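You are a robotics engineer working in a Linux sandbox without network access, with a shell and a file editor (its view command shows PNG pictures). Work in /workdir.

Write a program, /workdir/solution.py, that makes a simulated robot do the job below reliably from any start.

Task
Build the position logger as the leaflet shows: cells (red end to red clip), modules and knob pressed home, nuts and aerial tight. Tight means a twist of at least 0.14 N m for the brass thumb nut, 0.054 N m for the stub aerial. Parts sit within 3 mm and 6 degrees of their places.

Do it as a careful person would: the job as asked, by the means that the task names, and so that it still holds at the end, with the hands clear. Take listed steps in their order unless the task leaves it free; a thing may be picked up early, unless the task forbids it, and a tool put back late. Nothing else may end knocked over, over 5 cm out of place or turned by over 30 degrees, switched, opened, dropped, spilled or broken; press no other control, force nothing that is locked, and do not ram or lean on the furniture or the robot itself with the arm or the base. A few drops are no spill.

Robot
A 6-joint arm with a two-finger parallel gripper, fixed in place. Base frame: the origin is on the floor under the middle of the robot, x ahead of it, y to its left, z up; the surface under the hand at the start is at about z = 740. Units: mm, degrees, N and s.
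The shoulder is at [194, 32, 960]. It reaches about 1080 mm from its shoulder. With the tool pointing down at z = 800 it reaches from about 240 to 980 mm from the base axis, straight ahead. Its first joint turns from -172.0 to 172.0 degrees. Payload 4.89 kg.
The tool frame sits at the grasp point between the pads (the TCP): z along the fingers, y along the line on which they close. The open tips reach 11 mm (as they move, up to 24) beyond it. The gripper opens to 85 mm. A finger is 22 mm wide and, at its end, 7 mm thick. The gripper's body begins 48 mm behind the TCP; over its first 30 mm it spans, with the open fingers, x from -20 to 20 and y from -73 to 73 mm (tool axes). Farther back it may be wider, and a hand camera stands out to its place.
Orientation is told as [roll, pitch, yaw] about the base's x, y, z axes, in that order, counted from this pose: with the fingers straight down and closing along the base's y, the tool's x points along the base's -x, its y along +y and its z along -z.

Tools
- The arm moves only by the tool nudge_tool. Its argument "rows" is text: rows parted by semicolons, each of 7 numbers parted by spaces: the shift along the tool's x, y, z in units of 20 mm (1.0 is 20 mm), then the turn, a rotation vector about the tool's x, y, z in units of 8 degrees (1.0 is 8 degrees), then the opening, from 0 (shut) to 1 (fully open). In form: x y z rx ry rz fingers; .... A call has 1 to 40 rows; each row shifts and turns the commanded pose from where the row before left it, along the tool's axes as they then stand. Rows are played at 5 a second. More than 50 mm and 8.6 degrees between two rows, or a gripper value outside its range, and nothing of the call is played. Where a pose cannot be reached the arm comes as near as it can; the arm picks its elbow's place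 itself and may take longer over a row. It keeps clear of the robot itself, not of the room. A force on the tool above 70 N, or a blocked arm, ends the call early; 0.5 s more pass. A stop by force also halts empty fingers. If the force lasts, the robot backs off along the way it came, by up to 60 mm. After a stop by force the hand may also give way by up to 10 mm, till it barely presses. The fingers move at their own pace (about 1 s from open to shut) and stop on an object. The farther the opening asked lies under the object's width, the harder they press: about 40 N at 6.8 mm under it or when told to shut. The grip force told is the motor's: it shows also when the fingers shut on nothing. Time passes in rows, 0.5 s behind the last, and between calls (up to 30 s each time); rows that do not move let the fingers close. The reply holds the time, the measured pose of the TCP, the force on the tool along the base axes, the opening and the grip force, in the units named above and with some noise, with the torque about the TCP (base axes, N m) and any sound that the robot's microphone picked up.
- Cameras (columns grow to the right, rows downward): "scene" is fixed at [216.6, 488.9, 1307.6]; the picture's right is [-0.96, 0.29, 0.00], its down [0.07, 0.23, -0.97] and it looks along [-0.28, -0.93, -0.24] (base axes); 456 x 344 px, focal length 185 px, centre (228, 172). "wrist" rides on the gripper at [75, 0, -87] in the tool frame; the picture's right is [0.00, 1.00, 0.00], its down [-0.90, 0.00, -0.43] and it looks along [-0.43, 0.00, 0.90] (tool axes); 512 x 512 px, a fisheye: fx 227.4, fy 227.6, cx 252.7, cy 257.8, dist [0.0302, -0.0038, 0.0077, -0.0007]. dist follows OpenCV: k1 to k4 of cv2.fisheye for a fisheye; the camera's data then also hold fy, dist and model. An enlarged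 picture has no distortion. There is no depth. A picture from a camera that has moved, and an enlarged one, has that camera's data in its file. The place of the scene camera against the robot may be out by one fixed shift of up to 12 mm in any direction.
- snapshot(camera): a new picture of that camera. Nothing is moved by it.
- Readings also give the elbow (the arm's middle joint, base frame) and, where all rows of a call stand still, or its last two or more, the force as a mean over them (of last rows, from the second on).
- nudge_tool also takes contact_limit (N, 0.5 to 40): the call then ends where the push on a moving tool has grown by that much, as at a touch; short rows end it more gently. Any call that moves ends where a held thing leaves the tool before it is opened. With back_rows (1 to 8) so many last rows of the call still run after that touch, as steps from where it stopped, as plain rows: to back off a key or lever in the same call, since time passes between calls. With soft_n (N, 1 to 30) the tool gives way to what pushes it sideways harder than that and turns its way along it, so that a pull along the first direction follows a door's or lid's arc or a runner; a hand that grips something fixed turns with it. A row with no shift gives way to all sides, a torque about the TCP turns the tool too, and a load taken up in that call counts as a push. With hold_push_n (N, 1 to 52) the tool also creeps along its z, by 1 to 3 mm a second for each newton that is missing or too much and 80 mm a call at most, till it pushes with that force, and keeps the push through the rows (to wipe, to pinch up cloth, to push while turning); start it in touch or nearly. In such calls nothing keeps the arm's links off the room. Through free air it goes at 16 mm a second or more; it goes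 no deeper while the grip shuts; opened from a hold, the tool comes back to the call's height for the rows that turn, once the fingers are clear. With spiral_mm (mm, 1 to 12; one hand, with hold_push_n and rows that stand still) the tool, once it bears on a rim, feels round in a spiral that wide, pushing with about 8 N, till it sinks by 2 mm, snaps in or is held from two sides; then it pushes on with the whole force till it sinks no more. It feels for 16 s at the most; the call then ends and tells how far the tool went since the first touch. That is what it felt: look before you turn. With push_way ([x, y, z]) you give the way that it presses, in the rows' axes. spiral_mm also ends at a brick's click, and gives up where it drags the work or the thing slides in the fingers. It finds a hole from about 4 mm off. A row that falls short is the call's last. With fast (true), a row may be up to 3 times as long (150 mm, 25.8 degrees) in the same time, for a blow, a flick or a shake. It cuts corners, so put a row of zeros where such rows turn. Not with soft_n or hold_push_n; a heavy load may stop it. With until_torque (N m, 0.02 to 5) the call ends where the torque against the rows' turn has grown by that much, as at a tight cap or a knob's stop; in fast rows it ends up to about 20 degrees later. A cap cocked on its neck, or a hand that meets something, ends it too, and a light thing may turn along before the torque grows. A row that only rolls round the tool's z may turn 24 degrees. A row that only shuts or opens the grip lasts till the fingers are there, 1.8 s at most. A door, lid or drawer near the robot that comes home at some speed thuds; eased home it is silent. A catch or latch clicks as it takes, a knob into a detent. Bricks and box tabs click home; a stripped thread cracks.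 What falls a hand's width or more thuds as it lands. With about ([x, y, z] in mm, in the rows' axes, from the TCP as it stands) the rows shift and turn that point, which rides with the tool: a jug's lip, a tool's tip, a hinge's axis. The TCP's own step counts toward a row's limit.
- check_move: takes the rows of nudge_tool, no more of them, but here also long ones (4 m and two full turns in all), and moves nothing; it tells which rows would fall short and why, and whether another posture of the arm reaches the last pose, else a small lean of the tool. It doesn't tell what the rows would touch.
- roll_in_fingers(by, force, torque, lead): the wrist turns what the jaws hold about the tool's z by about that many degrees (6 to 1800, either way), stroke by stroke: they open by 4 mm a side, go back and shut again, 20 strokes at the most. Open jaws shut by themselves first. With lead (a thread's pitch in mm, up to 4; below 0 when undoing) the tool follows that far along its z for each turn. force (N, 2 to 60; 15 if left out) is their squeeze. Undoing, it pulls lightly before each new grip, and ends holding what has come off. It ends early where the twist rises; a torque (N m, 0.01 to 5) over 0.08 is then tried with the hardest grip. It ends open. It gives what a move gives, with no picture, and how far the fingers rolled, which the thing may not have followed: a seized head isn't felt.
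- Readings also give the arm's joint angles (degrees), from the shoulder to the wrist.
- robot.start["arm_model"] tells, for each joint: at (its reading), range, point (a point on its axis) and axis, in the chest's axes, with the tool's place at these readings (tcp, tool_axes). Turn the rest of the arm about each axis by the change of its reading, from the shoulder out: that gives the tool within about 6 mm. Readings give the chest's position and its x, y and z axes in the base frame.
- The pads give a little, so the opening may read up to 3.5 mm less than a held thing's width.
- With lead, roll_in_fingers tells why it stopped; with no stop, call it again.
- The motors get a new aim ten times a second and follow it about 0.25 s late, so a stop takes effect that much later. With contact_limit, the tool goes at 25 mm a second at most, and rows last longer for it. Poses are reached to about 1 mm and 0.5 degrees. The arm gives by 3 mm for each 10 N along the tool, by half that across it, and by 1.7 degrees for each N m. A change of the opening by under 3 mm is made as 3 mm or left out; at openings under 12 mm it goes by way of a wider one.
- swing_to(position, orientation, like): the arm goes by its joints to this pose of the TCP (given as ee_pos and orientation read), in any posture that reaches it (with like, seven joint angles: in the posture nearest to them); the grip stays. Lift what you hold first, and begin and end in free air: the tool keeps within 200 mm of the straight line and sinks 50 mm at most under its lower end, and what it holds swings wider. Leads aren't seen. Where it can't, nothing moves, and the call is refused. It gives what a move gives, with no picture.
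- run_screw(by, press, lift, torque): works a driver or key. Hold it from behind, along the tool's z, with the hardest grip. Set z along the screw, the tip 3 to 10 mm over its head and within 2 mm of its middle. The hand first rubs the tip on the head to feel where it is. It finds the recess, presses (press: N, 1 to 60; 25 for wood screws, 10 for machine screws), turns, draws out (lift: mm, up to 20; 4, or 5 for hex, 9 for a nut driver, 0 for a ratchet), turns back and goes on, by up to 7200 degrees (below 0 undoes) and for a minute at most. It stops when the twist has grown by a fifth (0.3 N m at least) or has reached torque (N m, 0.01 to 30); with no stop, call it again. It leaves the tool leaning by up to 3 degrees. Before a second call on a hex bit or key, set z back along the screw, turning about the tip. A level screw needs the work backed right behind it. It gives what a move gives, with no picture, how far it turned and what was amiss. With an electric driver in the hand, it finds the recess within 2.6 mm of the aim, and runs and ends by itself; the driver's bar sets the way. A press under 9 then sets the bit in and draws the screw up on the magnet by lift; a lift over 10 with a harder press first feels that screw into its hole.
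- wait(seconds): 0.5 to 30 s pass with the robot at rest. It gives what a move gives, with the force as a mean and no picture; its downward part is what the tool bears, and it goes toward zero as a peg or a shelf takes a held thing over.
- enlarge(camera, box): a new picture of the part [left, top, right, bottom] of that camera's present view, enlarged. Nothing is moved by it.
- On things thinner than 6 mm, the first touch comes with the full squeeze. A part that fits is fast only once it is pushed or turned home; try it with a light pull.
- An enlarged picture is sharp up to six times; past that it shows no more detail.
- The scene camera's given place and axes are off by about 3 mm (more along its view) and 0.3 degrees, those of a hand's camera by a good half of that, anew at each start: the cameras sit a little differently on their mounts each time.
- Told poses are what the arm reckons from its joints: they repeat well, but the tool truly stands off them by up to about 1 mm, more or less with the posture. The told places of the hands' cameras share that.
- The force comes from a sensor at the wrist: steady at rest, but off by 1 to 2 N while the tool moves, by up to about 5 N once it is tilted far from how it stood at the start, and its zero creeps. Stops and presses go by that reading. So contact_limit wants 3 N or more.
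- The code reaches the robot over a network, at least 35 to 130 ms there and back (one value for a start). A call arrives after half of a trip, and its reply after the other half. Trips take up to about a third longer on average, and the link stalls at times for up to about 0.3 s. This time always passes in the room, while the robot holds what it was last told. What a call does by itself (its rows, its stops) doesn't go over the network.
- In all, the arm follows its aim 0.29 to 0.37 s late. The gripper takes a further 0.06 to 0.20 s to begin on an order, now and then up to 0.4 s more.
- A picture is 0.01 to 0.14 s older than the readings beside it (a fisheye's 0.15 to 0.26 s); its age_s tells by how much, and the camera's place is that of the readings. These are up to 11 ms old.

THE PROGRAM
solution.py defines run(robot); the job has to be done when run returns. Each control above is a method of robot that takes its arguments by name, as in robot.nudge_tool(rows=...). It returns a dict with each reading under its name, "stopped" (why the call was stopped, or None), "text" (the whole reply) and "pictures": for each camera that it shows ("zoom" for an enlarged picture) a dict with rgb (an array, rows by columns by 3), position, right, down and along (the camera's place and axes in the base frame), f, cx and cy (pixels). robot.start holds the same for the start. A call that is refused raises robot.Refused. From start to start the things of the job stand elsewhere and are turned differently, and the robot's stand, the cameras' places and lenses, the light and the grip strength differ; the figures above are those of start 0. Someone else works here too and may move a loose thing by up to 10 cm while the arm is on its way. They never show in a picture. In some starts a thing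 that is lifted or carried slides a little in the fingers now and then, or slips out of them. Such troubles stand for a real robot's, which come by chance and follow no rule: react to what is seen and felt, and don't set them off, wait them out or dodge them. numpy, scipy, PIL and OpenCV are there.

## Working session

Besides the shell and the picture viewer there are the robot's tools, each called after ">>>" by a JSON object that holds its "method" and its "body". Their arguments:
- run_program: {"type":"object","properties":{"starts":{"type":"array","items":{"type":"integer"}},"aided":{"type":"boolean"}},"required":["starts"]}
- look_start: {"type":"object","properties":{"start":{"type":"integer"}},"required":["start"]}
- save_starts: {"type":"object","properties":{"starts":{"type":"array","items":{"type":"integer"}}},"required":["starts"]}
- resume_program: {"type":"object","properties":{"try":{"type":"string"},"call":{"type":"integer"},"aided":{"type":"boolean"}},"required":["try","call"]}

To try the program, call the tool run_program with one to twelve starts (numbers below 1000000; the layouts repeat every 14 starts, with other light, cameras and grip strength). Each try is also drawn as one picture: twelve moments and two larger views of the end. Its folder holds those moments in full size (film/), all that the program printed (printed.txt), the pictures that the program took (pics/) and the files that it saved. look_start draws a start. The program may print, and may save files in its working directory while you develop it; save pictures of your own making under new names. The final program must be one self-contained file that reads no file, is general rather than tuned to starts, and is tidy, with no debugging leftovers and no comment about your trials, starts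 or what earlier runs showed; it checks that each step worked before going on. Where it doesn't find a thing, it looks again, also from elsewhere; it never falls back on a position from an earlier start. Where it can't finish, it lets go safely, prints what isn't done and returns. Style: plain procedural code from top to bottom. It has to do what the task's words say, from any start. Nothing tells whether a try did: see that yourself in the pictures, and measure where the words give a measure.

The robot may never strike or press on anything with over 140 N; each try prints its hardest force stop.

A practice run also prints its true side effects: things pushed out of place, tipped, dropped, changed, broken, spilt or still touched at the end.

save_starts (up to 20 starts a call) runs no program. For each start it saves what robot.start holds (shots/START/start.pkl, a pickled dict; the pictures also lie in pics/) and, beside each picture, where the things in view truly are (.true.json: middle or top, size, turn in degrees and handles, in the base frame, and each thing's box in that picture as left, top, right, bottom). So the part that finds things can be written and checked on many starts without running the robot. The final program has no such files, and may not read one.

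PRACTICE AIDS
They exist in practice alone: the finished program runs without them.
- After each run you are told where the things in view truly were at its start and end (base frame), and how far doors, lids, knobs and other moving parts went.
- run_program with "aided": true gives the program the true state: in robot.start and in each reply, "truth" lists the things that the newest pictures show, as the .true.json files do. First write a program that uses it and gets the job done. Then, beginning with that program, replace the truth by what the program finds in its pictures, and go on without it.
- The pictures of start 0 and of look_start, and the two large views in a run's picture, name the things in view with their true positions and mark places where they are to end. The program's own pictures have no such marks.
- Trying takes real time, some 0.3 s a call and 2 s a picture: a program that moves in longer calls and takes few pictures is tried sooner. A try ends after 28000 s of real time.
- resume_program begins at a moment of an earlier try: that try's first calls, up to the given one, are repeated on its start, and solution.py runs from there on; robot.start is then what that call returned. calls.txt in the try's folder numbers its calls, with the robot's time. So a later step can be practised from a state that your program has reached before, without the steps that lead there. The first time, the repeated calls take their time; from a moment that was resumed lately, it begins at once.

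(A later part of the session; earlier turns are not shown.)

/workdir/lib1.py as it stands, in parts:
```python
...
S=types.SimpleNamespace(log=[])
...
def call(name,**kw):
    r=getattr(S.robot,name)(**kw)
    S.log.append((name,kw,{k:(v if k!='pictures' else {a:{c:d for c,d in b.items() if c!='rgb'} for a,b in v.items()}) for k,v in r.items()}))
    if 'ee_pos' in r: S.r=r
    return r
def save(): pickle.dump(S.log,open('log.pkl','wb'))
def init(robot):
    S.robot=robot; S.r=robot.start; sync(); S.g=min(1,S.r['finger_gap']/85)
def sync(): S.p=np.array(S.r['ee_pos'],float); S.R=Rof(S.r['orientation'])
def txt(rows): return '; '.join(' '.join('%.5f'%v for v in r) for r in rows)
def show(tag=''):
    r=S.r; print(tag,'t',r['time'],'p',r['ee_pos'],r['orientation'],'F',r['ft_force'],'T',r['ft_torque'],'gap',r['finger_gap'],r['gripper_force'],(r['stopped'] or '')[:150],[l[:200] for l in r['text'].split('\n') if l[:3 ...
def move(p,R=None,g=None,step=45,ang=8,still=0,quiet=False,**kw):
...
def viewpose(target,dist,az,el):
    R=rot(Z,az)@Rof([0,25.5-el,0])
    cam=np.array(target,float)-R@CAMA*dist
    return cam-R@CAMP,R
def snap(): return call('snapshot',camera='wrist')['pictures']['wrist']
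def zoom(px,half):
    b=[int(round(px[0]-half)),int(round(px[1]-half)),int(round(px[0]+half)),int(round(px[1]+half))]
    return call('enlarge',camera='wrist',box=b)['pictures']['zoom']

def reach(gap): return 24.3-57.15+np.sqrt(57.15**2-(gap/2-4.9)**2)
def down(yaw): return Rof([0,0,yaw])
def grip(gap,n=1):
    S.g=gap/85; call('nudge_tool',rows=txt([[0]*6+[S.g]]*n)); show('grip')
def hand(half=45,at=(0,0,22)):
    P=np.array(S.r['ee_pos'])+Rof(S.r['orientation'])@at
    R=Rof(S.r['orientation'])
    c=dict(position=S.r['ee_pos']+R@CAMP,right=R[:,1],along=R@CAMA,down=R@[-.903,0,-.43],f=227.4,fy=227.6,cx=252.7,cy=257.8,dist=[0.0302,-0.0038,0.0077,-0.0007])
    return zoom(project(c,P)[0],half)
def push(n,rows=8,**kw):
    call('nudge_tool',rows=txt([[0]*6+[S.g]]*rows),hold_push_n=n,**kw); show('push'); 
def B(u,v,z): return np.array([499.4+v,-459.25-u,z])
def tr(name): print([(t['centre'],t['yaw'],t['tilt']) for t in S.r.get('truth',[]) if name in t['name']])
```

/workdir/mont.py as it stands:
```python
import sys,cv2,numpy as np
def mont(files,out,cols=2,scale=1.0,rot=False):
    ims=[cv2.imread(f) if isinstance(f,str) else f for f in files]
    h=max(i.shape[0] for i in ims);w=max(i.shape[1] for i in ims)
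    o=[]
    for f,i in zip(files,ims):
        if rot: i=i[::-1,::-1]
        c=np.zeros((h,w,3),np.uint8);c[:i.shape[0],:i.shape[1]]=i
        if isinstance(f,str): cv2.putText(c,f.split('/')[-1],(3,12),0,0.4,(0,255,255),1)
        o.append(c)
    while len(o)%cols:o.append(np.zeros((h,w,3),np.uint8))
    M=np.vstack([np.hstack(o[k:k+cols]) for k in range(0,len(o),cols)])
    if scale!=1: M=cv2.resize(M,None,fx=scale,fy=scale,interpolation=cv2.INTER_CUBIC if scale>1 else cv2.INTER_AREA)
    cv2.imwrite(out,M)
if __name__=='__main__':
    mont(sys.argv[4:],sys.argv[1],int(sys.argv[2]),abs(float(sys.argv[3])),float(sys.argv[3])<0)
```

View /workdir/v/a.png

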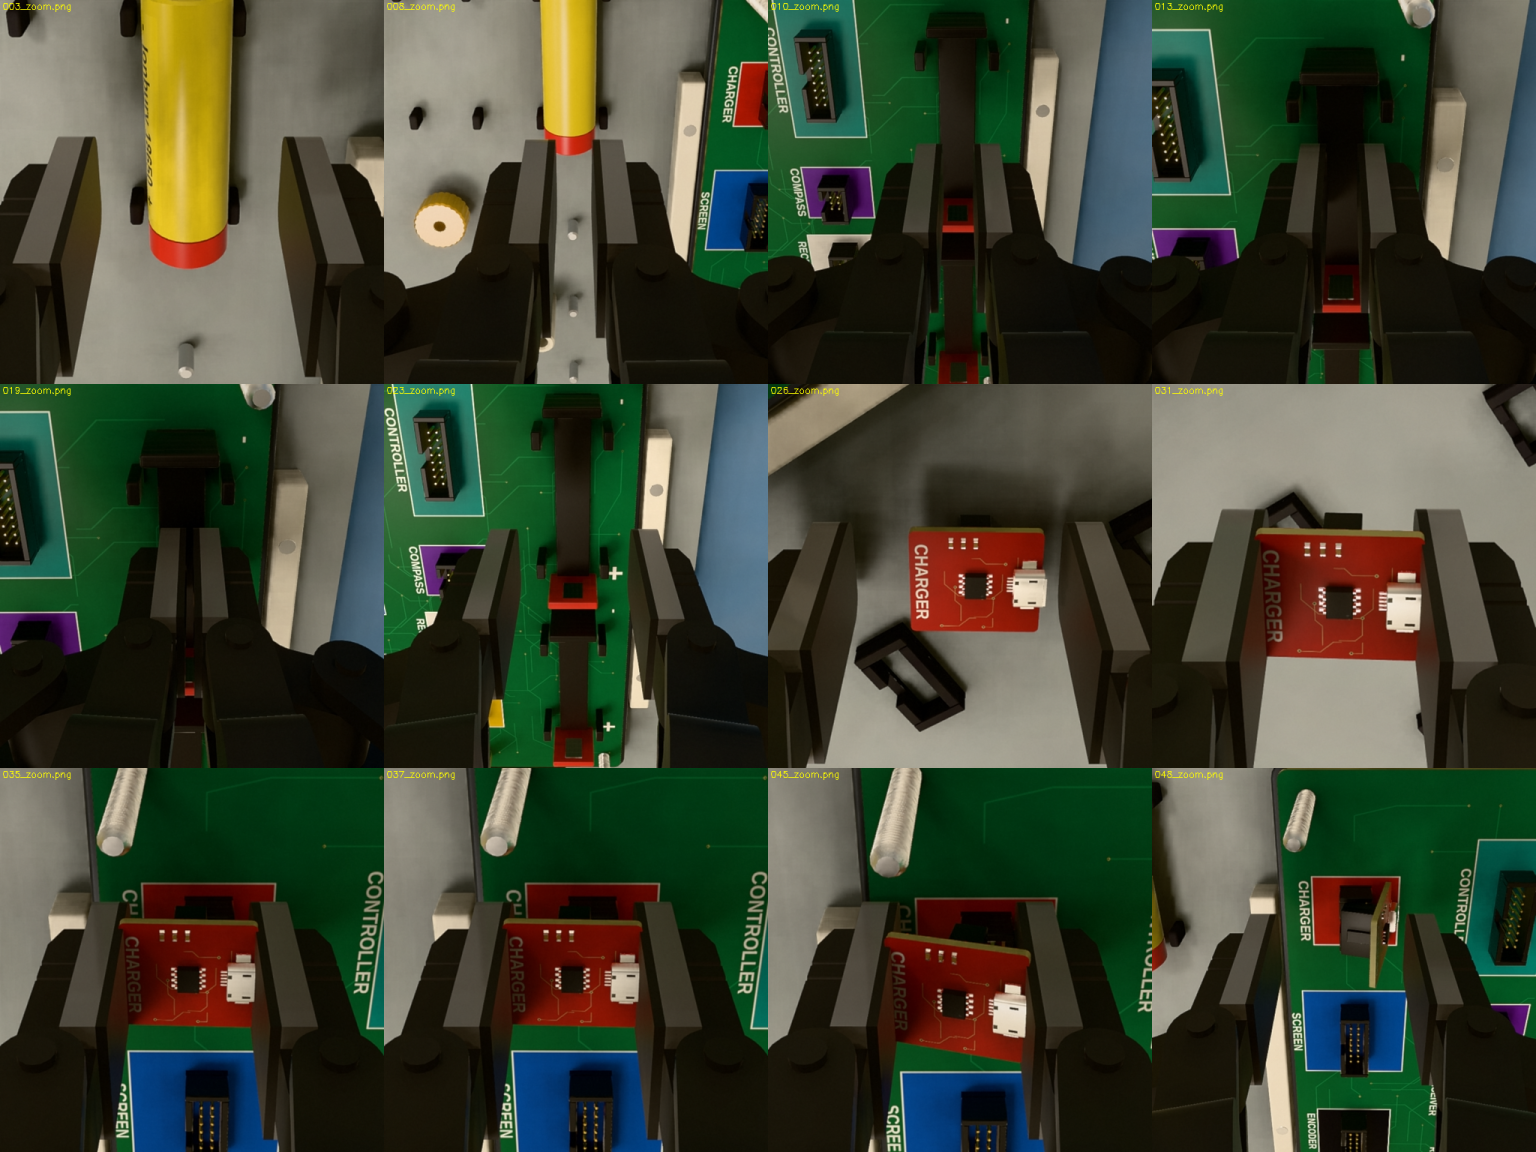

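```bash
cd /workdir; cat >> lib1.py <<'E'
def fine(p,R=None,g=None,tol=0.35,**kw):
    p=np.array(p,float); R=S.R if R is None else R
    move(p,R,g,still=1,quiet=True,**kw)
    for i in range(3):
        e=p-S.r['ee_pos']
        if np.linalg.norm(e)<tol: break
        move(S.p+e*(1 if np.linalg.norm(e)>1.5 else 0.8),still=1,quiet=True)
    S.p=p if i==0 else np.array(S.r['ee_pos']); show('fine%d %s'%(i,p.round(1)))
def unload():
    call('nudge_tool',rows=txt([[0]*6+[S.g]]*8),hold_push_n=1); show('unload'); S.p=np.array(S.r['ee_pos'])
def rel(d,**kw): return move(S.p+np.array(d,float),**kw)
def touch(depth,limit=4,step=2):
    R=S.R; move(S.p+S.R[:,2]*depth,step=step,contact_limit=limit); S.p=np.array(S.r['ee_pos'])
E
cat lib1.py > solution.py; cat >> solution.py <<'E'
def run(robot):
    init(robot)
    move([400,-390,900],down(-90),g=35/85)
    fine([384,-390,800])
    move([384,-390,753+reach(18)],step=15,still=1)
    grip(0); hand(70)
    for i in range(3): rel([0,0,4],step=2); tr('cell')
    move([384,-390,850],still=2,step=15); hand(70)
    p=B(-42,47,770-6+reach(18))
    fine(p+[0,0,30]); hand(80)
    touch(40); hand(80); tr('cell')
    for f in (10,20,35): push(f); tr('cell')
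    unload(); hand(80)
    grip(30); rel([0,0,60],still=2); hand(80); tr('cell')
    move([514,-611,850],down(-124),g=40/85)
    fine([514,-611,800])
    move([514,-611,756+reach(24)],step=15,still=1)
    grip(0); move([514,-611,850],still=2,step=15); hand(50); tr('charger')
    p=B(-58.9,-46.5,765+reach(24))
    move(p+[0,0,60],down(-90))
    fine(p+[0,0,22]); hand(60); tr('charger')
    touch(30); hand(60); tr('charger')
    for f in (8,15,25,35): push(f); tr('charger')
    unload(); hand(60)
    grip(34); rel([0,0,40],still=2); hand(80); tr('charger')
    save()
E
```

```text
(no output)
```

>>> {"method": "run_program", "body": {"starts": [1], "aided": true}}

```text
start 1: the program ran to its end; ended at 72 s after 54 calls; force stops 0; side effects: none; picture: runs/007_start1/film.png
truly, at the start (base frame, mm): white pillar middle [287.0, -417.0, 752.0], turned 9.0 degrees; white pillar middle [279.0, -507.0, 745.0], turned -88.0 degrees; white pillar middle [370.0, -507.0, 762.0], turned -54.0 degrees; clear cover middle [445.0, -245.0, 774.0], turned 0.0 degrees; yellow lithium cell middle [384.0, -390.0, 759.0], turned -90.0 degrees; yellow lithium cell middle [300.0, -359.0, 759.0], turned 86.0 degrees; controller module middle [409.0, -791.0, 748.0], turned 105.0 degrees; compass module middle [622.0, -685.0, 747.0], turned 168.0 degrees; receiver module middle [603.0, -598.0, 753.0], turned -64.0 degrees; charger module middle [514.0, -611.0, 757.0], turned -124.0 degrees; screen module middle [419.0, -729.0, 757.0], turned -111.0 degrees; encoder module middle [545.0, -774.0, 754.0], turned -107.0 degrees; brass thumb nut middle [266.0, -539.0, 747.0], turned -45.0 degrees; brass thumb nut middle [276.0, -298.0, 750.0], turned -89.0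 degrees; brass thumb nut middle [332.0, -456.0, 757.0], turned -79.0 degrees; brass thumb nut middle [282.0, -600.0, 747.0], turned 33.0 degrees
truly, at the end (base frame, mm): white pillar middle [287.0, -417.0, 752.0], turned 9.0 degrees; white pillar middle [279.0, -507.0, 745.0], turned -88.0 degrees; white pillar middle [273.0, -692.0, 752.0], turned 109.0 degrees; clear cover middle [445.0, -245.0, 774.0], turned 0.0 degrees; yellow lithium cell middle [546.0, -418.0, 771.0], turned -90.0 degrees; yellow lithium cell middle [300.0, -359.0, 759.0], turned 86.0 degrees; controller module middle [409.0, -791.0, 748.0], turned 105.0 degrees; compass module middle [622.0, -685.0, 747.0], turned 168.0 degrees; charger module middle [454.0, -402.0, 767.0], turned -90.0 degrees; screen module middle [419.0, -729.0, 757.0], turned -111.0 degrees; brass thumb nut middle [266.0, -539.0, 747.0], turned -45.0 degrees; brass thumb nut middle [276.0, -298.0, 750.0], turned -89.0 degrees; brass thumb nut middle [332.0, -456.0, 757.0], turned -79.0 degrees; brass thumb nut middle [282.0, -600.0, 747.0], turned 33.0 degrees; stub aerial middle [327.0, -640.0, 779.0], turned -90.0 degrees; logger fixture board middle [445.0, -460.0, 751.0], turned -90.0 degrees
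4, -417.0, 843.4] [-0.1, -0.1, -90.1] F [-0.4, -0.1, -0.1] T [0.02, -0.07, -0.02] gap 30.4 0.0  []
[([546.0, -418.0, 771.0], -90.0, 7), ([300.0, -359.0, 759.0], 86.0, 11)]
[ 514. -611.  850.] t 39.2 p [515.4, -609.7, 849.4] [-0.1, -0.1, -123.9] F [-0.1, -0.1, 0.1] T [0.02, 0.0, -0.01] gap 40.3 0.0  []
fine2 [ 514. -611.  800.] t 44.6 p [514.3, -610.6, 799.7] [-0.1, 0.0, -123.9] F [0.0, 0.0, 0.6] T [0.0, 0.01, 0.01] gap 40.3 0.0  []
[ 514.  -611.   779.9] t 45.9 p [514.1, -610.9, 780.0] [-0.1, 0.0, -123.9] F [-0.2, 0.0, 0.4] T [0.01, -0.03, -0.01] gap 40.3 0.0  []
grip t 47.3 p [514.1, -610.9, 780.0] [-0.1, 0.0, -123.9] F [-0.1, 0.0, 0.9] T [-0.01, -0.02, 0.0] gap 23.9 40.7  []
[ 514. -611.  850.] t 49.4 p [513.8, -611.0, 849.9] [-0.1, 0.0, -123.9] F [-0.2, 0.1, 0.0] T [0.0, -0.02, -0.02] gap 23.9 41.0  []
[([514.0, -611.0, 827.0], -124.0, 0)]
[ 452.9 -400.4  848.9] t 51.3 p [452.3, -400.6, 849.2] [0.1, 0.3, -89.9] F [0.0, 0.1, -0.3] T [-0.01, -0.01, -0.01] gap 23.9 41.2  []
fine2 [ 452.9 -400.4  810.9] t 55.6 p [453.5, -400.2, 810.3] [0.1, 0.2, -89.9] F [-0.2, 0.2, -0.1] T [-0.02, -0.03, 0.0] gap 23.9 41.0  []
[([453.0, -400.0, 788.0], -90.0, 0)]
[ 453.5 -400.2  780.3] t 58.2 p [454.2, -401.1, 797.2] [0.1, 0.2, -90.0] F [0.2, -0.5, 1.3] T [-0.01, -0.04, 0.01] gap 23.9 40.7 stopped in row 10: the force on the tool changed by as much as was asked; the commanded pose now lies on the row's line, as far along as the tool got []
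[([454.0, -401.0, 775.0], -90.0, 0)]
push t 60.6 p [454.0, -401.1, 796.7] [0.3, 0.0, -89.9] F [2.6, -2.6, 6.7] T [-0.01, -0.11, 0.01] gap 23.9 40.4  []
[([454.0, -401.0, 774.0], -90.0, 0)]
push t 62.9 p [454.2, -401.5, 794.2] [0.3, 0.0, -89.9] F [1.6, -0.7, 13.8] T [0.01, -0.06, 0.02] gap 23.9 40.4  []
[([454.0, -402.0, 772.0], -90.0, 0)]
push t 65.2 p [454.1, -401.7, 789.3] [0.2, -0.1, -89.9] F [-0.4, 3.4, 26.3] T [0.01, 0.03, -0.01] gap 23.9 41.0  ['heard: snap']
[([454.0, -402.0, 767.0], -90.0, 0)]
push t 67.4 p [454.1, -401.7, 789.3] [0.3, -0.1, -89.9] F [-1.2, 4.9, 33.8] T [0.06, 0.08, -0.01] gap 23.9 40.7  []
[([454.0, -402.0, 767.0], -90.0, 0)]
unload t 69.7 p [453.8, -401.5, 789.4] [0.2, 0.0, -89.9] F [2.0, -1.7, 2.0] T [-0.12, -0.09, 0.0] gap 23.9 40.2  []
grip t 71.1 p [452.9, -400.4, 788.4] [0.2, 0.0, -89.9] F [0.1, 0.1, 0.7] T [-0.01, 0.02, 0.0] gap 34.1 0.0  []
[ 453.8 -401.5  829.4] t 72.3 p [453.1, -400.5, 828.5] [0.2, 0.0, -89.9] F [0.2, 0.1, 0.0] T [0.0, 0.03, -0.02] gap 34.1 0.1  []
[([454.0, -402.0, 767.0], -90.0, 0)]
```

```bash
cd /workdir; cat runs/007_start1/printed.txt | cut -c1-230; python3 mont.py v/a.png 4 0.75 runs/007_start1/pics/*zoom.png
```

```text
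[ 400. -390.  900.] t 3.0 p [399.8, -390.5, 899.9] [-0.1, 0.0, -90.0] F [-0.2, -0.2, 0.4] T [0.02, 0.0, -0.01] gap 35.1 0.0  []
fine2 [ 384. -390.  800.] t 8.0 p [383.5, -390.2, 800.4] [-0.1, 0.0, -90.1] F [0.4, -0.2, 0.4] T [0.02, 0.06, 0.0] gap 35.1 0.1  []
[ 384.  -390.   777.2] t 9.3 p [384.5, -389.5, 776.9] [-0.1, 0.0, -90.0] F [-0.1, -0.1, 0.2] T [0.02, 0.0, 0.0] gap 35.1 0.0  []
grip t 10.8 p [384.1, -389.5, 777.5] [-0.2, 0.0, -90.1] F [-2.6, 0.1, 0.8] T [0.01, 0.05, -0.03] gap 17.9 40.8  []
[ 384.  -390.   781.2] t 11.9 p [384.2, -389.3, 781.1] [-0.1, 0.1, -90.1] F [0.1, 0.0, -0.4] T [-0.01, 0.02, 0.0] gap 17.9 40.4  []
[([384.0, -390.0, 763.0], -90.0, 5), ([300.0, -359.0, 759.0], 86.0, 11)]
[ 384.  -390.   785.2] t 13.0 p [384.0, -390.1, 785.0] [-0.1, 0.0, -90.0] F [-0.2, -0.1, -0.1] T [0.01, -0.03, -0.01] gap 17.9 41.1  []
[([384.0, -391.0, 767.0], -90.0, 5), ([300.0, -359.0, 759.0], 86.0, 11)]
[ 384.  -390.   789.2] t 14.1 p [384.0, -390.1, 789.1] [-0.1, 0.0, -90.0] F [-0.4, 0.2, -0.4] T [-0.04, -0.05, -0.02] gap 17.9 41.1  []
[([384.0, -391.0, 771.0], -90.0, 5), ([300.0, -359.0, 759.0], 86.0, 11)]
[ 384. -390.  850.] t 16.1 p [383.9, -389.6, 850.0] [-0.1, 0.0, -90.0] F [-0.1, -0.1, -0.5] T [0.02, -0.01, -0.01] gap 17.9 40.6  []
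fine2 [ 546.4 -417.2  818.2] t 21.1 p [546.9, -417.7, 818.5] [-0.1, 0.0, -90.0] F [0.0, 0.1, -0.1] T [-0.01, 0.01, 0.0] gap 17.9 41.1  []
[ 546.9 -417.7  778.5] t 24.6 p [546.5, -417.4, 794.4] [-0.1, 0.0, -90.1] F [-0.1, -0.1, -1.3] T [0.0, 0.0, -0.01] gap 17.9 40.7 stopped in row 14: the force on the tool changed by as much as was asked; the commanded pose now lies
[([546.0, -418.0, 776.0], -90.0, 5), ([300.0, -359.0, 759.0], 86.0, 11)]
push t 27.0 p [546.5, -417.6, 788.7] [-0.1, 0.0, -90.1] F [-2.4, 2.5, 9.7] T [-0.02, 0.0, -0.03] gap 17.9 40.6  ['heard: snap']
[([546.0, -418.0, 771.0], -90.0, 5), ([300.0, -359.0, 759.0], 86.0, 11)]
push t 29.3 p [546.6, -417.6, 788.7] [0.0, 0.0, -90.1] F [-4.2, 4.9, 21.2] T [0.14, 0.05, -0.01] gap 17.9 40.4  []
[([546.0, -418.0, 771.0], -90.0, 5), ([300.0, -359.0, 759.0], 86.0, 11)]
push t 31.5 p [546.5, -418.2, 783.7] [0.0, -0.2, -90.0] F [-6.1, 5.2, 34.1] T [0.17, 0.13, 0.0] gap 17.9 40.8  []
[([546.0, -418.0, 771.0], -90.0, 6), ([300.0, -359.0, 759.0], 86.0, 11)]
unload t 33.8 p [546.5, -418.1, 783.8] [-0.1, -0.2, -90.1] F [0.0, -3.1, 0.6] T [-0.01, -0.03, -0.01] gap 17.9 40.6  []
grip t 35.1 p [546.4, -417.3, 783.8] [-0.1, -0.2, -90.1] F [-0.1, 0.0, 0.5] T [0.0, -0.03, 0.0] gap 30.4 0.0  []
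[ 546.5 -418.1  843.8] t 36.6 p [546.4, -417.0, 843.4] [-0.1, -0.1, -90.1] F [-0.4, -0.1, -0.1] T [0.02, -0.07, -0.02] gap 30.4 0.0  []
[([546.0, -418.0, 771.0], -90.0, 7), ([300.0, -359.0, 759.0], 86.0, 11)]
[ 514. -611.  850.] t 39.2 p [515.4, -609.7, 849.4] [-0.1, -0.1, -123.9] F [-0.1, -0.1, 0.1] T [0.02, 0.0, -0.01] gap 40.3 0.0  []
fine2 [ 514. -611.  800.] t 44.6 p [514.3, -610.6, 799.7] [-0.1, 0.0, -123.9] F [0.0, 0.0, 0.6] T [0.0, 0.01, 0.01] gap 40.3 0.0  []
[ 514.  -611.   779.9] t 45.9 p [514.1, -610.9, 780.0] [-0.1, 0.0, -123.9] F [-0.2, 0.0, 0.4] T [0.01, -0.03, -0.01] gap 40.3 0.0  []
grip t 47.3 p [514.1, -610.9, 780.0] [-0.1, 0.0, -123.9] F [-0.1, 0.0, 0.9] T [-0.01, -0.02, 0.0] gap 23.9 40.7  []
[ 514. -611.  850.] t 49.4 p [513.8, -611.0, 849.9] [-0.1, 0.0, -123.9] F [-0.2, 0.1, 0.0] T [0.0, -0.02, -0.02] gap 23.9 41.0  []
[([514.0, -611.0, 827.0], -124.0, 0)]
[ 452.9 -400.4  848.9] t 51.3 p [452.3, -400.6, 849.2] [0.1, 0.3, -89.9] F [0.0, 0.1, -0.3] T [-0.01, -0.01, -0.01] gap 23.9 41.2  []
fine2 [ 452.9 -400.4  810.9] t 55.6 p [453.5, -400.2, 810.3] [0.1, 0.2, -89.9] F [-0.2, 0.2, -0.1] T [-0.02, -0.03, 0.0] gap 23.9 41.0  []
[([453.0, -400.0, 788.0], -90.0, 0)]
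[ 453.5 -400.2  780.3] t 58.2 p [454.2, -401.1, 797.2] [0.1, 0.2, -90.0] F [0.2, -0.5, 1.3] T [-0.01, -0.04, 0.01] gap 23.9 40.7 stopped in row 10: the force on the tool changed by as much as was asked; the commanded pose now lies
[([454.0, -401.0, 775.0], -90.0, 0)]
push t 60.6 p [454.0, -401.1, 796.7] [0.3, 0.0, -89.9] F [2.6, -2.6, 6.7] T [-0.01, -0.11, 0.01] gap 23.9 40.4  []
[([454.0, -401.0, 774.0], -90.0, 0)]
push t 62.9 p [454.2, -401.5, 794.2] [0.3, 0.0, -89.9] F [1.6, -0.7, 13.8] T [0.01, -0.06, 0.02] gap 23.9 40.4  []
[([454.0, -402.0, 772.0], -90.0, 0)]
push t 65.2 p [454.1, -401.7, 789.3] [0.2, -0.1, -89.9] F [-0.4, 3.4, 26.3] T [0.01, 0.03, -0.01] gap 23.9 41.0  ['heard: snap']
[([454.0, -402.0, 767.0], -90.0, 0)]
push t 67.4 p [454.1, -401.7, 789.3] [0.3, -0.1, -89.9] F [-1.2, 4.9, 33.8] T [0.06, 0.08, -0.01] gap 23.9 40.7  []
[([454.0, -402.0, 767.0], -90.0, 0)]
unload t 69.7 p [453.8, -401.5, 789.4] [0.2, 0.0, -89.9] F [2.0, -1.7, 2.0] T [-0.12, -0.09, 0.0] gap 23.9 40.2  []
grip t 71.1 p [452.9, -400.4, 788.4] [0.2, 0.0, -89.9] F [0.1, 0.1, 0.7] T [-0.01, 0.02, 0.0] gap 34.1 0.0  []
[ 453.8 -401.5  829.4] t 72.3 p [453.1, -400.5, 828.5] [0.2, 0.0, -89.9] F [0.2, 0.1, 0.0] T [0.0, 0.03, -0.02] gap 34.1 0.1  []
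[([454.0, -402.0, 767.0], -90.0, 0)]
```

View /workdir/v/a.png

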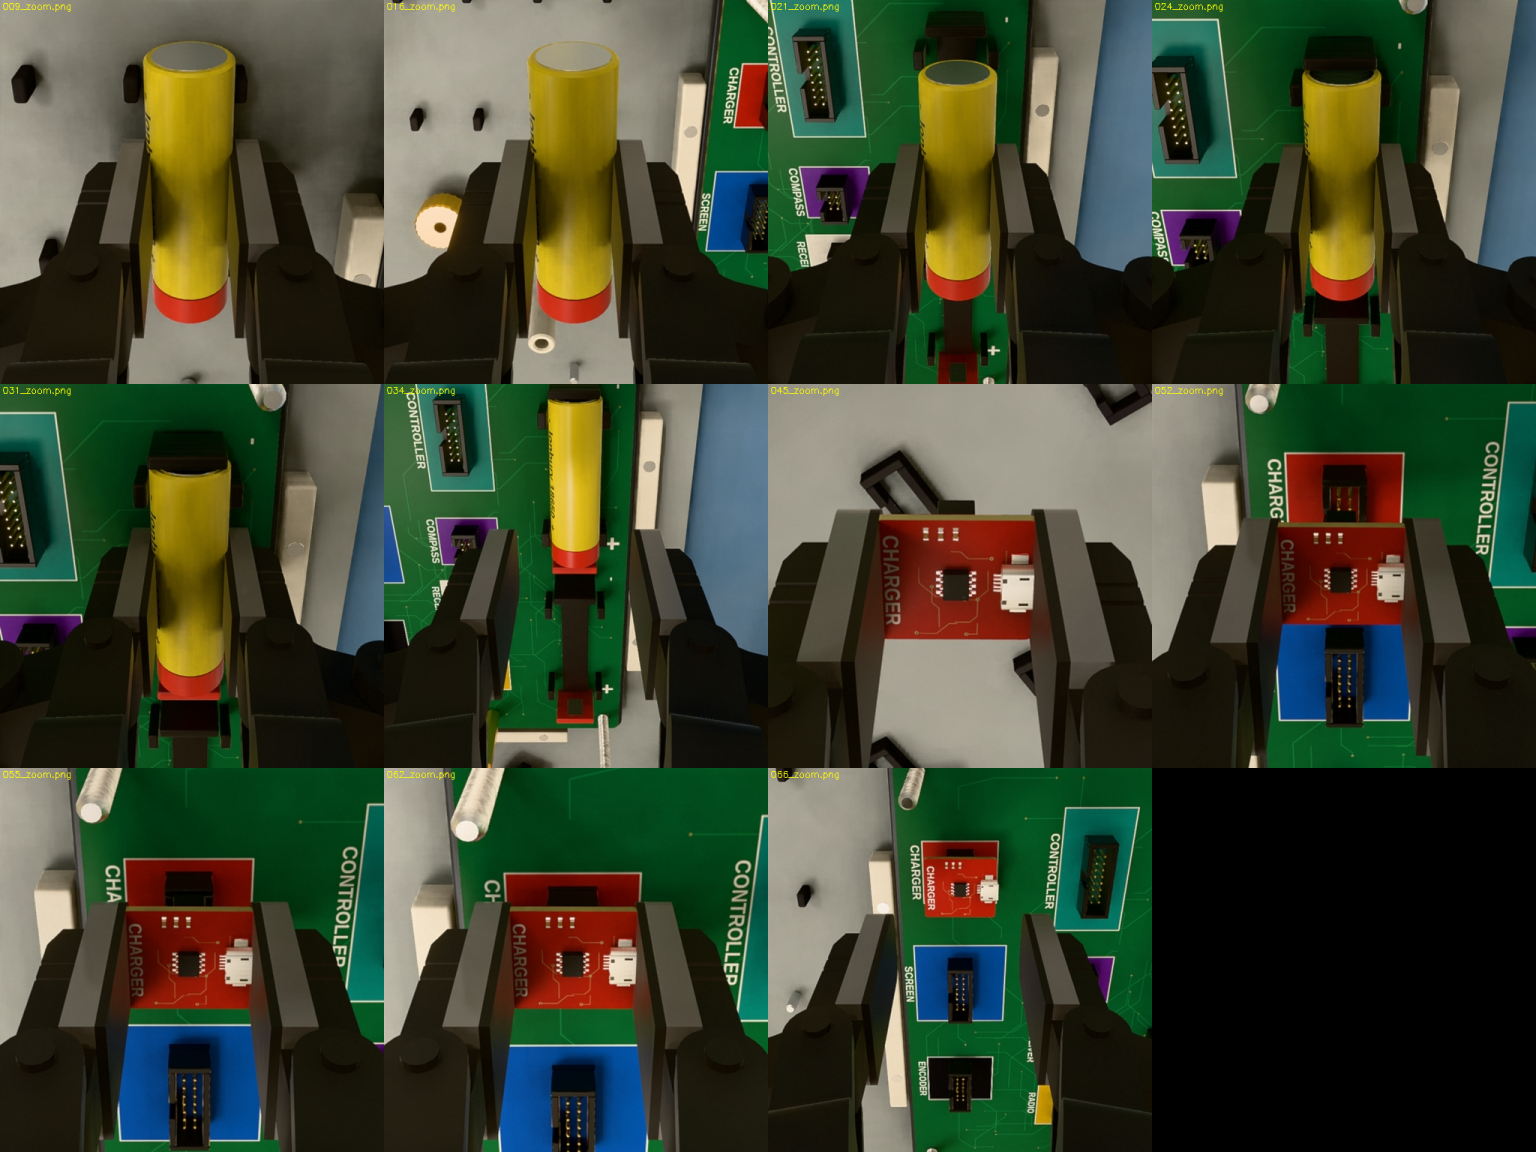

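```bash
cd /workdir
python3 - <<'E'
s=open('/workdir/lib1.py').read()
s+='''
import builtins
_LOG=open('out.txt','w') if __name__!='lib1' else None
def print(*a,**k):
    if _LOG: builtins.print(*a,file=_LOG,flush=True)
    else: builtins.print(*a,**k)
def look(P,az,el,d=170,half=43):
    p,R=viewpose(P,d,az,el); move(p,R,still=2,quiet=True); return zoom([252.7,257.8],half)
'''
open('/workdir/lib1.py','w').write(s)
E
cat lib1.py > solution.py; cat >> solution.py <<'E'
def B(u,v,z): return np.array([550+v,-510-u,z])
def run(robot):
    init(robot)
    for az,el in [(0,0),(-90,30),(0,35)]: look(B(0,0,760),az,el,260,105)
    for az,el in [(0,0),(-90,35),(0,35)]: look([495,-295,770],az,el,260,105)
    look(B(96,-61,775),0,55,220,43); look(B(92,2,775),0,55,220,43)
    look([377,-690,775],0,55,230,43); look([351,-458,757],0,55,230,30)
    move([400,-520,900],down(-90),g=26/85)
    for P,(u,v),off in zip([(459,-579),(406,-520),(347,-558),(469,-718)],[(-96,-61),(96,-61),(96,61),(-96,61)],[(0,0),(0,0),(1,0),(0,1.5)]):
        move([*P,850],g=26/85,quiet=True); move([*P,810],quiet=True)
        move([*P,761+reach(10)],step=15,still=1)
        grip(0); move([*P,860],step=15,quiet=True)
        p=B(u,v,770.5+reach(10))+[*off,0]
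        move(p+[0,0,65],quiet=True); move(p+[0,0,40],still=2); hand(45); tr('pillar')
        touch(45); tr('pillar'); push(5,4); unload(); hand(45)
        grip(22); rel([0,0,60],quiet=True); tr('pillar')
    save()
E
```

```text
(no output)
```

>>> {"method": "run_program", "body": {"starts": [0], "aided": true}}

```text
start 0: the program ran to its end; ended at 109 s after 77 calls; force stops 0; side effects: none; picture: runs/008_start0/film.png
truly, at the start (base frame, mm): white pillar middle [459.0, -579.0, 762.0], turned 53.0 degrees; white pillar middle [406.0, -520.0, 762.0], turned 140.0 degrees; white pillar middle [347.0, -558.0, 762.0], turned -159.0 degrees; white pillar middle [469.0, -718.0, 762.0], turned -96.0 degrees; clear cover middle [495.0, -295.0, 774.0], turned 0.0 degrees; yellow lithium cell middle [434.0, -440.0, 759.0], turned -90.0 degrees; yellow lithium cell middle [366.0, -371.0, 759.0], turned -95.0 degrees; controller module middle [423.0, -850.0, 748.0], turned 93.0 degrees; compass module middle [590.0, -646.0, 757.0], turned 101.0 degrees; radio module middle [552.0, -815.0, 757.0], turned 127.0 degrees; charger module middle [636.0, -669.0, 757.0], turned -116.0 degrees; screen module middle [499.0, -764.0, 757.0], turned -149.0 degrees; encoder module middle [504.0, -842.0, 749.0], turned 17.0 degrees; brass thumb nut middle [351.0, -458.0, 757.0], turned 123.0 degrees; brass thumb nut middle [395.0, -485.0, 757.0], turned -178.0 degrees; brass thumb nut middle [397.0, -575.0, 757.0], turned -50.0 degrees
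truly, at the end (base frame, mm): white pillar middle [490.0, -415.0, 772.0], turned 49.0 degrees; white pillar middle [610.0, -605.0, 772.0], turned -87.0 degrees; white pillar middle [610.0, -415.0, 772.0], turned -123.0 degrees; clear cover middle [495.0, -295.0, 774.0], turned 0.0 degrees; yellow lithium cell middle [434.0, -440.0, 759.0], turned -90.0 degrees; yellow lithium cell middle [364.0, -371.0, 759.0], turned -95.0 degrees; controller module middle [423.0, -850.0, 748.0], turned 93.0 degrees; compass module middle [590.0, -646.0, 757.0], turned 101.0 degrees; charger module middle [636.0, -669.0, 757.0], turned -116.0 degrees; brass thumb nut middle [351.0, -458.0, 757.0], turned 123.0 degrees; brass thumb nut middle [395.0, -485.0, 757.0], turned -178.0 degrees; brass thumb nut middle [397.0, -575.0, 757.0], turned -50.0 degrees; black knob middle [322.0, -624.0, 748.0], turned -42.0 degrees; logger chassis middle [550.0, -510.0, 772.0], turned -90.0 degrees; logger fixture board middle [495.0, -510.0, 751.0], turned -90.0 degrees; logger leaflet middle [821.0, -616.0, 873.0], turned -96.0 degrees
```

```bash
cd /workdir; cat runs/008_start0/out.txt | cut -c1-170; P=(runs/008_start0/pics/*zoom.png); python3 mont.py v/a.png 4 0.9 ${P[@]:3:8} ${P[@]:12:1} ${P[@]:14:1} ${P[@]:16:2}; tail -1 runs/008_start0/calls.txt
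```

```text
[ 400. -520.  900.] t 31.2 p [399.9, -519.7, 900.8] [-0.2, 0.0, -90.0] F [-0.1, 0.4, -0.5] T [-0.05, -0.02, 0.0] gap 26.4 0.1  []
[ 459.  -579.   785.3] t 35.4 p [458.9, -578.5, 784.8] [-0.1, 0.0, -89.8] F [-0.9, 0.5, -0.3] T [-0.07, -0.13, 0.0] gap 26.4 0.0  []
grip t 37.7 p [459.0, -578.5, 785.2] [-0.1, 0.0, -90.3] F [-0.3, 0.5, -0.5] T [-0.08, -0.03, 0.0] gap 10.8 39.8  []
[ 489.  -414.   834.8] t 42.1 p [489.4, -413.9, 834.3] [-0.1, 0.0, -90.3] F [-0.3, 0.8, -0.1] T [-0.12, -0.05, 0.01] gap 10.8 39.9  []
[([489.0, -414.0, 812.0], 49.0, 0), ([406.0, -520.0, 762.0], 140.0, 0), ([347.0, -558.0, 762.0], -159.0, 0), ([469.0, -718.0, 762.0], -96.0, 0)]
[ 489.  -414.   789.8] t 47.3 p [489.3, -414.1, 793.9] [-0.1, 0.0, -90.3] F [-0.2, 0.7, 0.1] T [-0.12, -0.06, 0.01] gap 10.8 39.9 stopped in row 23: the force on the tool
[([490.0, -415.0, 772.0], 49.0, 0), ([406.0, -520.0, 762.0], 140.0, 0), ([347.0, -558.0, 762.0], -159.0, 0), ([469.0, -718.0, 762.0], -96.0, 0)]
push t 48.8 p [489.3, -414.1, 793.9] [-0.1, 0.0, -90.3] F [-1.0, 1.8, 5.2] T [-0.09, -0.03, 0.01] gap 10.8 39.8  []
unload t 51.0 p [489.3, -414.1, 793.9] [-0.1, 0.0, -90.3] F [-0.1, 0.7, 0.3] T [-0.11, -0.03, 0.01] gap 10.8 39.3  []
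grip t 52.2 p [489.3, -414.2, 793.9] [-0.1, 0.0, -90.3] F [-0.2, 0.8, 0.3] T [-0.12, -0.03, 0.01] gap 21.7 0.1  []
[([490.0, -415.0, 772.0], 49.0, 0), ([406.0, -520.0, 762.0], 140.0, 0), ([347.0, -558.0, 762.0], -159.0, 0), ([469.0, -718.0, 762.0], -96.0, 0)]
[ 406.  -520.   785.3] t 58.3 p [405.3, -519.6, 785.1] [-0.1, 0.0, -90.3] F [0.0, 0.3, 0.1] T [-0.05, 0.0, 0.01] gap 25.6 0.0  []
grip t 59.6 p [405.3, -519.6, 785.2] [-0.1, 0.0, -90.3] F [-0.1, 0.1, 0.0] T [-0.01, -0.02, 0.01] gap 10.8 40.0  []
[ 489.  -606.   834.8] t 63.7 p [488.9, -606.2, 834.4] [-0.1, 0.0, -90.3] F [-0.9, 0.3, 0.3] T [-0.05, -0.13, 0.0] gap 10.8 39.8  []
[([490.0, -415.0, 772.0], 49.0, 0), ([489.0, -606.0, 811.0], 138.0, 0), ([347.0, -558.0, 762.0], -159.0, 0), ([469.0, -718.0, 762.0], -96.0, 0)]
[ 489.  -606.   789.8] t 65.5 p [489.3, -605.7, 828.4] [-0.1, 0.0, -90.3] F [0.1, 0.6, 0.0] T [-0.04, -0.01, 0.01] gap 10.8 40.0 stopped in row 6: the force on the tool c
[([490.0, -415.0, 772.0], 49.0, 0), ([489.0, -606.0, 805.0], 138.0, 0), ([347.0, -558.0, 762.0], -159.0, 0), ([469.0, -718.0, 762.0], -96.0, 0)]
push t 67.0 p [489.6, -605.5, 827.9] [0.2, 0.1, -90.3] F [2.3, 3.4, 6.2] T [0.03, -0.07, 0.0] gap 10.8 39.8  []
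unload t 69.3 p [489.2, -605.6, 828.2] [0.1, 0.1, -90.3] F [2.0, 2.0, 1.0] T [0.01, -0.07, 0.0] gap 10.8 40.3  []
grip t 70.4 p [488.7, -606.4, 827.1] [0.1, 0.1, -90.3] F [0.1, 0.2, -0.5] T [-0.03, 0.02, -0.01] gap 21.7 0.1  []
[([490.0, -415.0, 772.0], 49.0, 0), ([490.0, -605.0, 772.0], 125.0, 0), ([347.0, -558.0, 762.0], -159.0, 0), ([469.0, -718.0, 762.0], -96.0, 0)]
[ 347.  -558.   785.3] t 75.0 p [346.2, -558.3, 784.8] [0.1, 0.1, -90.3] F [-0.1, 0.4, 0.0] T [-0.05, -0.02, 0.01] gap 25.6 0.1  []
grip t 76.5 p [346.3, -558.2, 784.9] [0.1, 0.1, -90.3] F [-0.1, 0.3, -0.1] T [-0.04, -0.02, 0.01] gap 11.2 39.8  []
[ 612.  -606.   834.8] t 83.0 p [612.0, -606.6, 833.7] [0.1, 0.1, -90.3] F [-0.3, 0.4, 0.0] T [-0.06, -0.04, 0.0] gap 11.2 40.1  []
[([490.0, -415.0, 772.0], 49.0, 0), ([490.0, -605.0, 772.0], 125.0, 0), ([612.0, -606.0, 811.0], -159.0, 1), ([469.0, -718.0, 762.0], -96.0, 0)]
[ 612.  -606.   789.8] t 84.7 p [612.1, -606.7, 828.9] [0.1, 0.1, -90.3] F [-0.5, 0.5, 0.2] T [-0.09, -0.06, 0.01] gap 11.2 40.2 stopped in row 5: the force on the tool c
[([490.0, -415.0, 772.0], 49.0, 0), ([490.0, -605.0, 772.0], 125.0, 0), ([612.0, -606.0, 806.0], -159.0, 1), ([469.0, -718.0, 762.0], -96.0, 0)]
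push t 86.1 p [612.1, -606.7, 828.9] [0.1, 0.1, -90.3] F [-1.1, 1.7, 5.5] T [-0.05, -0.02, 0.0] gap 11.2 40.4  []
unload t 88.4 p [612.1, -606.7, 828.9] [0.1, 0.1, -90.3] F [-0.3, 0.6, 0.1] T [-0.11, -0.05, 0.01] gap 11.2 39.7  []
grip t 89.7 p [612.1, -606.6, 828.8] [0.1, 0.1, -90.3] F [-0.2, 0.8, -0.3] T [-0.11, -0.03, 0.0] gap 22.0 0.0  []
[([490.0, -415.0, 772.0], 49.0, 0), ([490.0, -605.0, 772.0], 125.0, 0), ([610.0, -605.0, 772.0], -87.0, 0), ([469.0, -718.0, 762.0], -96.0, 0)]
[ 469.  -718.   785.3] t 94.6 p [468.3, -717.8, 784.9] [0.1, 0.1, -90.3] F [0.0, 0.0, -0.2] T [0.01, 0.01, 0.0] gap 26.0 0.1  []
grip t 96.0 p [468.4, -717.7, 785.0] [0.1, 0.1, -90.3] F [-0.2, 0.3, 0.2] T [-0.04, -0.02, -0.01] gap 10.4 39.8  []
[ 611.  -412.5  834.8] t 101.2 p [611.7, -412.2, 834.3] [0.1, 0.1, -90.3] F [-0.6, 0.3, 0.0] T [-0.04, -0.08, 0.0] gap 10.4 39.8  []
[([490.0, -415.0, 772.0], 49.0, 0), ([490.0, -605.0, 772.0], 125.0, 0), ([610.0, -605.0, 772.0], -87.0, 0), ([612.0, -412.0, 812.0], -93.0, 0)]
[ 611.  -412.5  789.8] t 102.9 p [611.8, -412.4, 828.9] [0.1, 0.1, -90.3] F [-0.3, 0.4, 0.0] T [-0.04, -0.05, 0.01] gap 10.4 39.4 stopped in row 5: the force on the tool 
[([490.0, -415.0, 772.0], 49.0, 0), ([490.0, -605.0, 772.0], 125.0, 0), ([610.0, -605.0, 772.0], -87.0, 0), ([612.0, -412.0, 806.0], -93.0, 0)]
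push t 104.4 p [611.9, -412.4, 828.9] [0.1, 0.1, -90.3] F [-1.0, 1.2, 4.3] T [-0.03, -0.03, 0.0] gap 10.4 39.6  []
unload t 106.6 p [611.9, -412.4, 828.9] [0.1, 0.1, -90.3] F [-0.7, 0.5, 0.1] T [-0.06, -0.1, 0.0] gap 10.4 39.1  []
grip t 107.8 p [611.9, -412.4, 828.9] [0.1, 0.1, -90.3] F [-0.5, 0.4, 0.1] T [-0.05, -0.07, 0.01] gap 21.7 0.0  []
[([490.0, -415.0, 772.0], 49.0, 0), ([490.0, -605.0, 772.0], 125.0, 0), ([610.0, -605.0, 772.0], -87.0, 0), ([610.0, -415.0, 772.0], -123.0, 0)]
77 108.8 s nudge_tool
```

View /workdir/v/a.png

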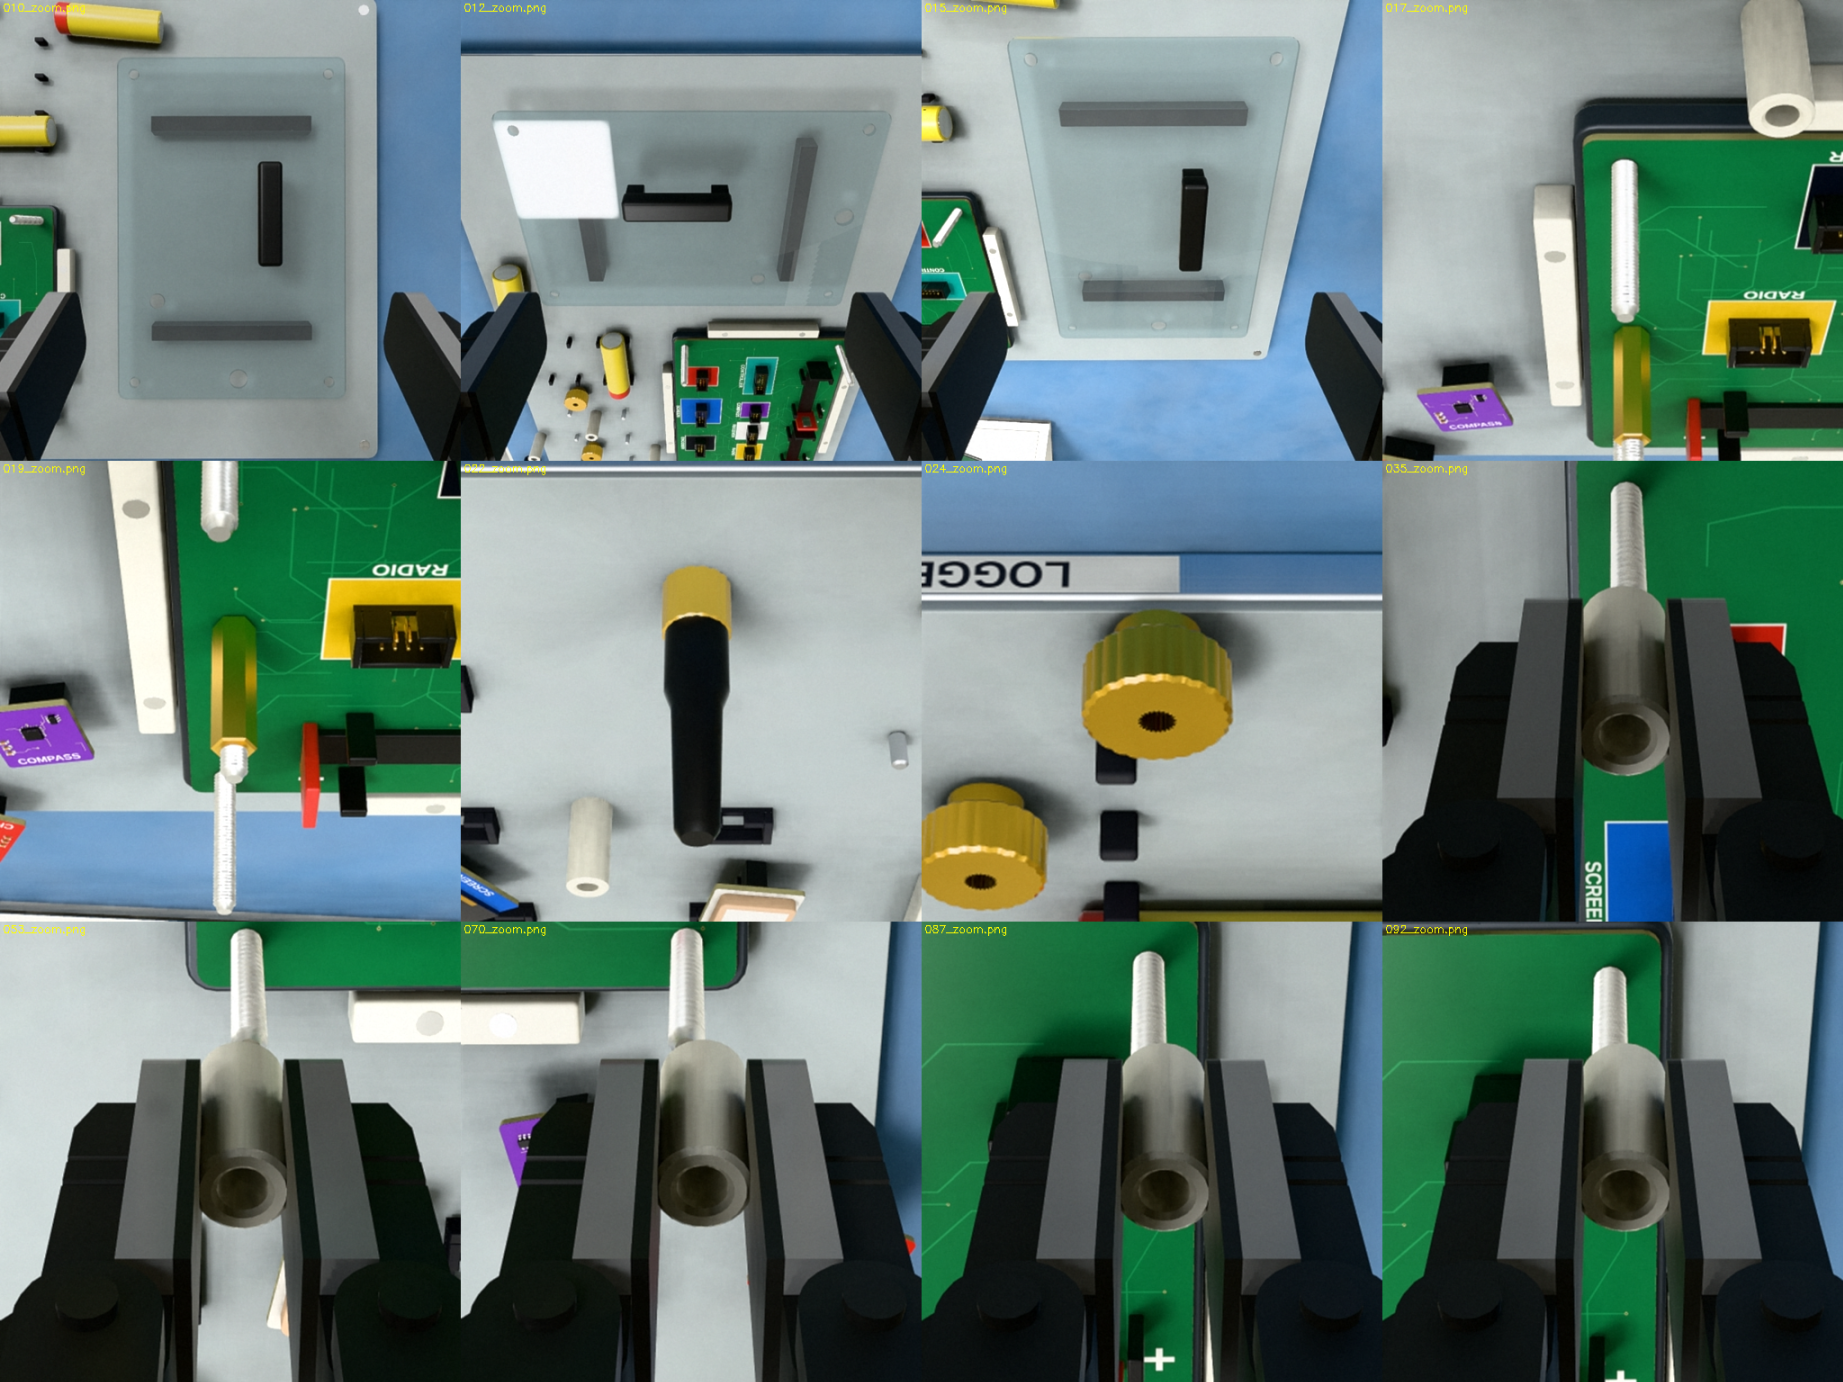

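```bash
cd /workdir; cat >> lib1.py <<'E'
def tr(name): print([(t['centre'],t['yaw'],t['tilt']) for t in S.r.get('truth',[]) if name in t['name']])
def roll(**kw):
    call('roll_in_fingers',**kw); show('roll'); sync(); S.g=S.r['finger_gap']/85
E
cat lib1.py > solution.py; cat >> solution.py <<'E'
def B(u,v,z): return np.array([550+v,-510-u,z])
def run(robot):
    init(robot)
    move([488,-275,900],down(0),g=30/85)
    move([488,-275,830],still=2); hand(105)
    move([488,-275,770+reach(12)],step=15,still=1)
    grip(0); move([488,-275,870],step=10,still=2); hand(105); tr('cover')
    p=B(-7,20,792+reach(12))
    move(p+[0,0,50],down(-90),step=20); move(p+[0,0,18],still=2); hand(105); snap(); tr('cover')
    touch(25); tr('cover'); push(8,4); unload(); tr('cover')
    grip(28); rel([0,0,60]); tr('cover')
    look(B(0,0,785),-90,0,260,105)
    for P,(u,v),off in zip([(351,-458),(395,-485)],[(-95,-60),(95,-60)],[(0,0),(1,0.5)]):
        move([*P,880],down(-90),g=34/85,quiet=True); move([*P,810],quiet=True)
        move([*P,753.5+reach(19)],step=15,still=1)
        grip(0); move([*P,860],step=15,quiet=True)
        p=B(u,v,790.5+reach(19))+[*off,0]
        move(p+[0,0,45],quiet=True); move(p+[0,0,14],still=2); hand(45); tr('nut')
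        touch(16); tr('nut'); hand(45)
        roll(by=720,lead=1,torque=0.2); tr('nut'); hand(45)
        roll(by=1800,lead=1,torque=0.2); tr('nut'); hand(45)
        rel([0,0,60],quiet=True); tr('nut')
    save()
E
```

```text
(no output)
```

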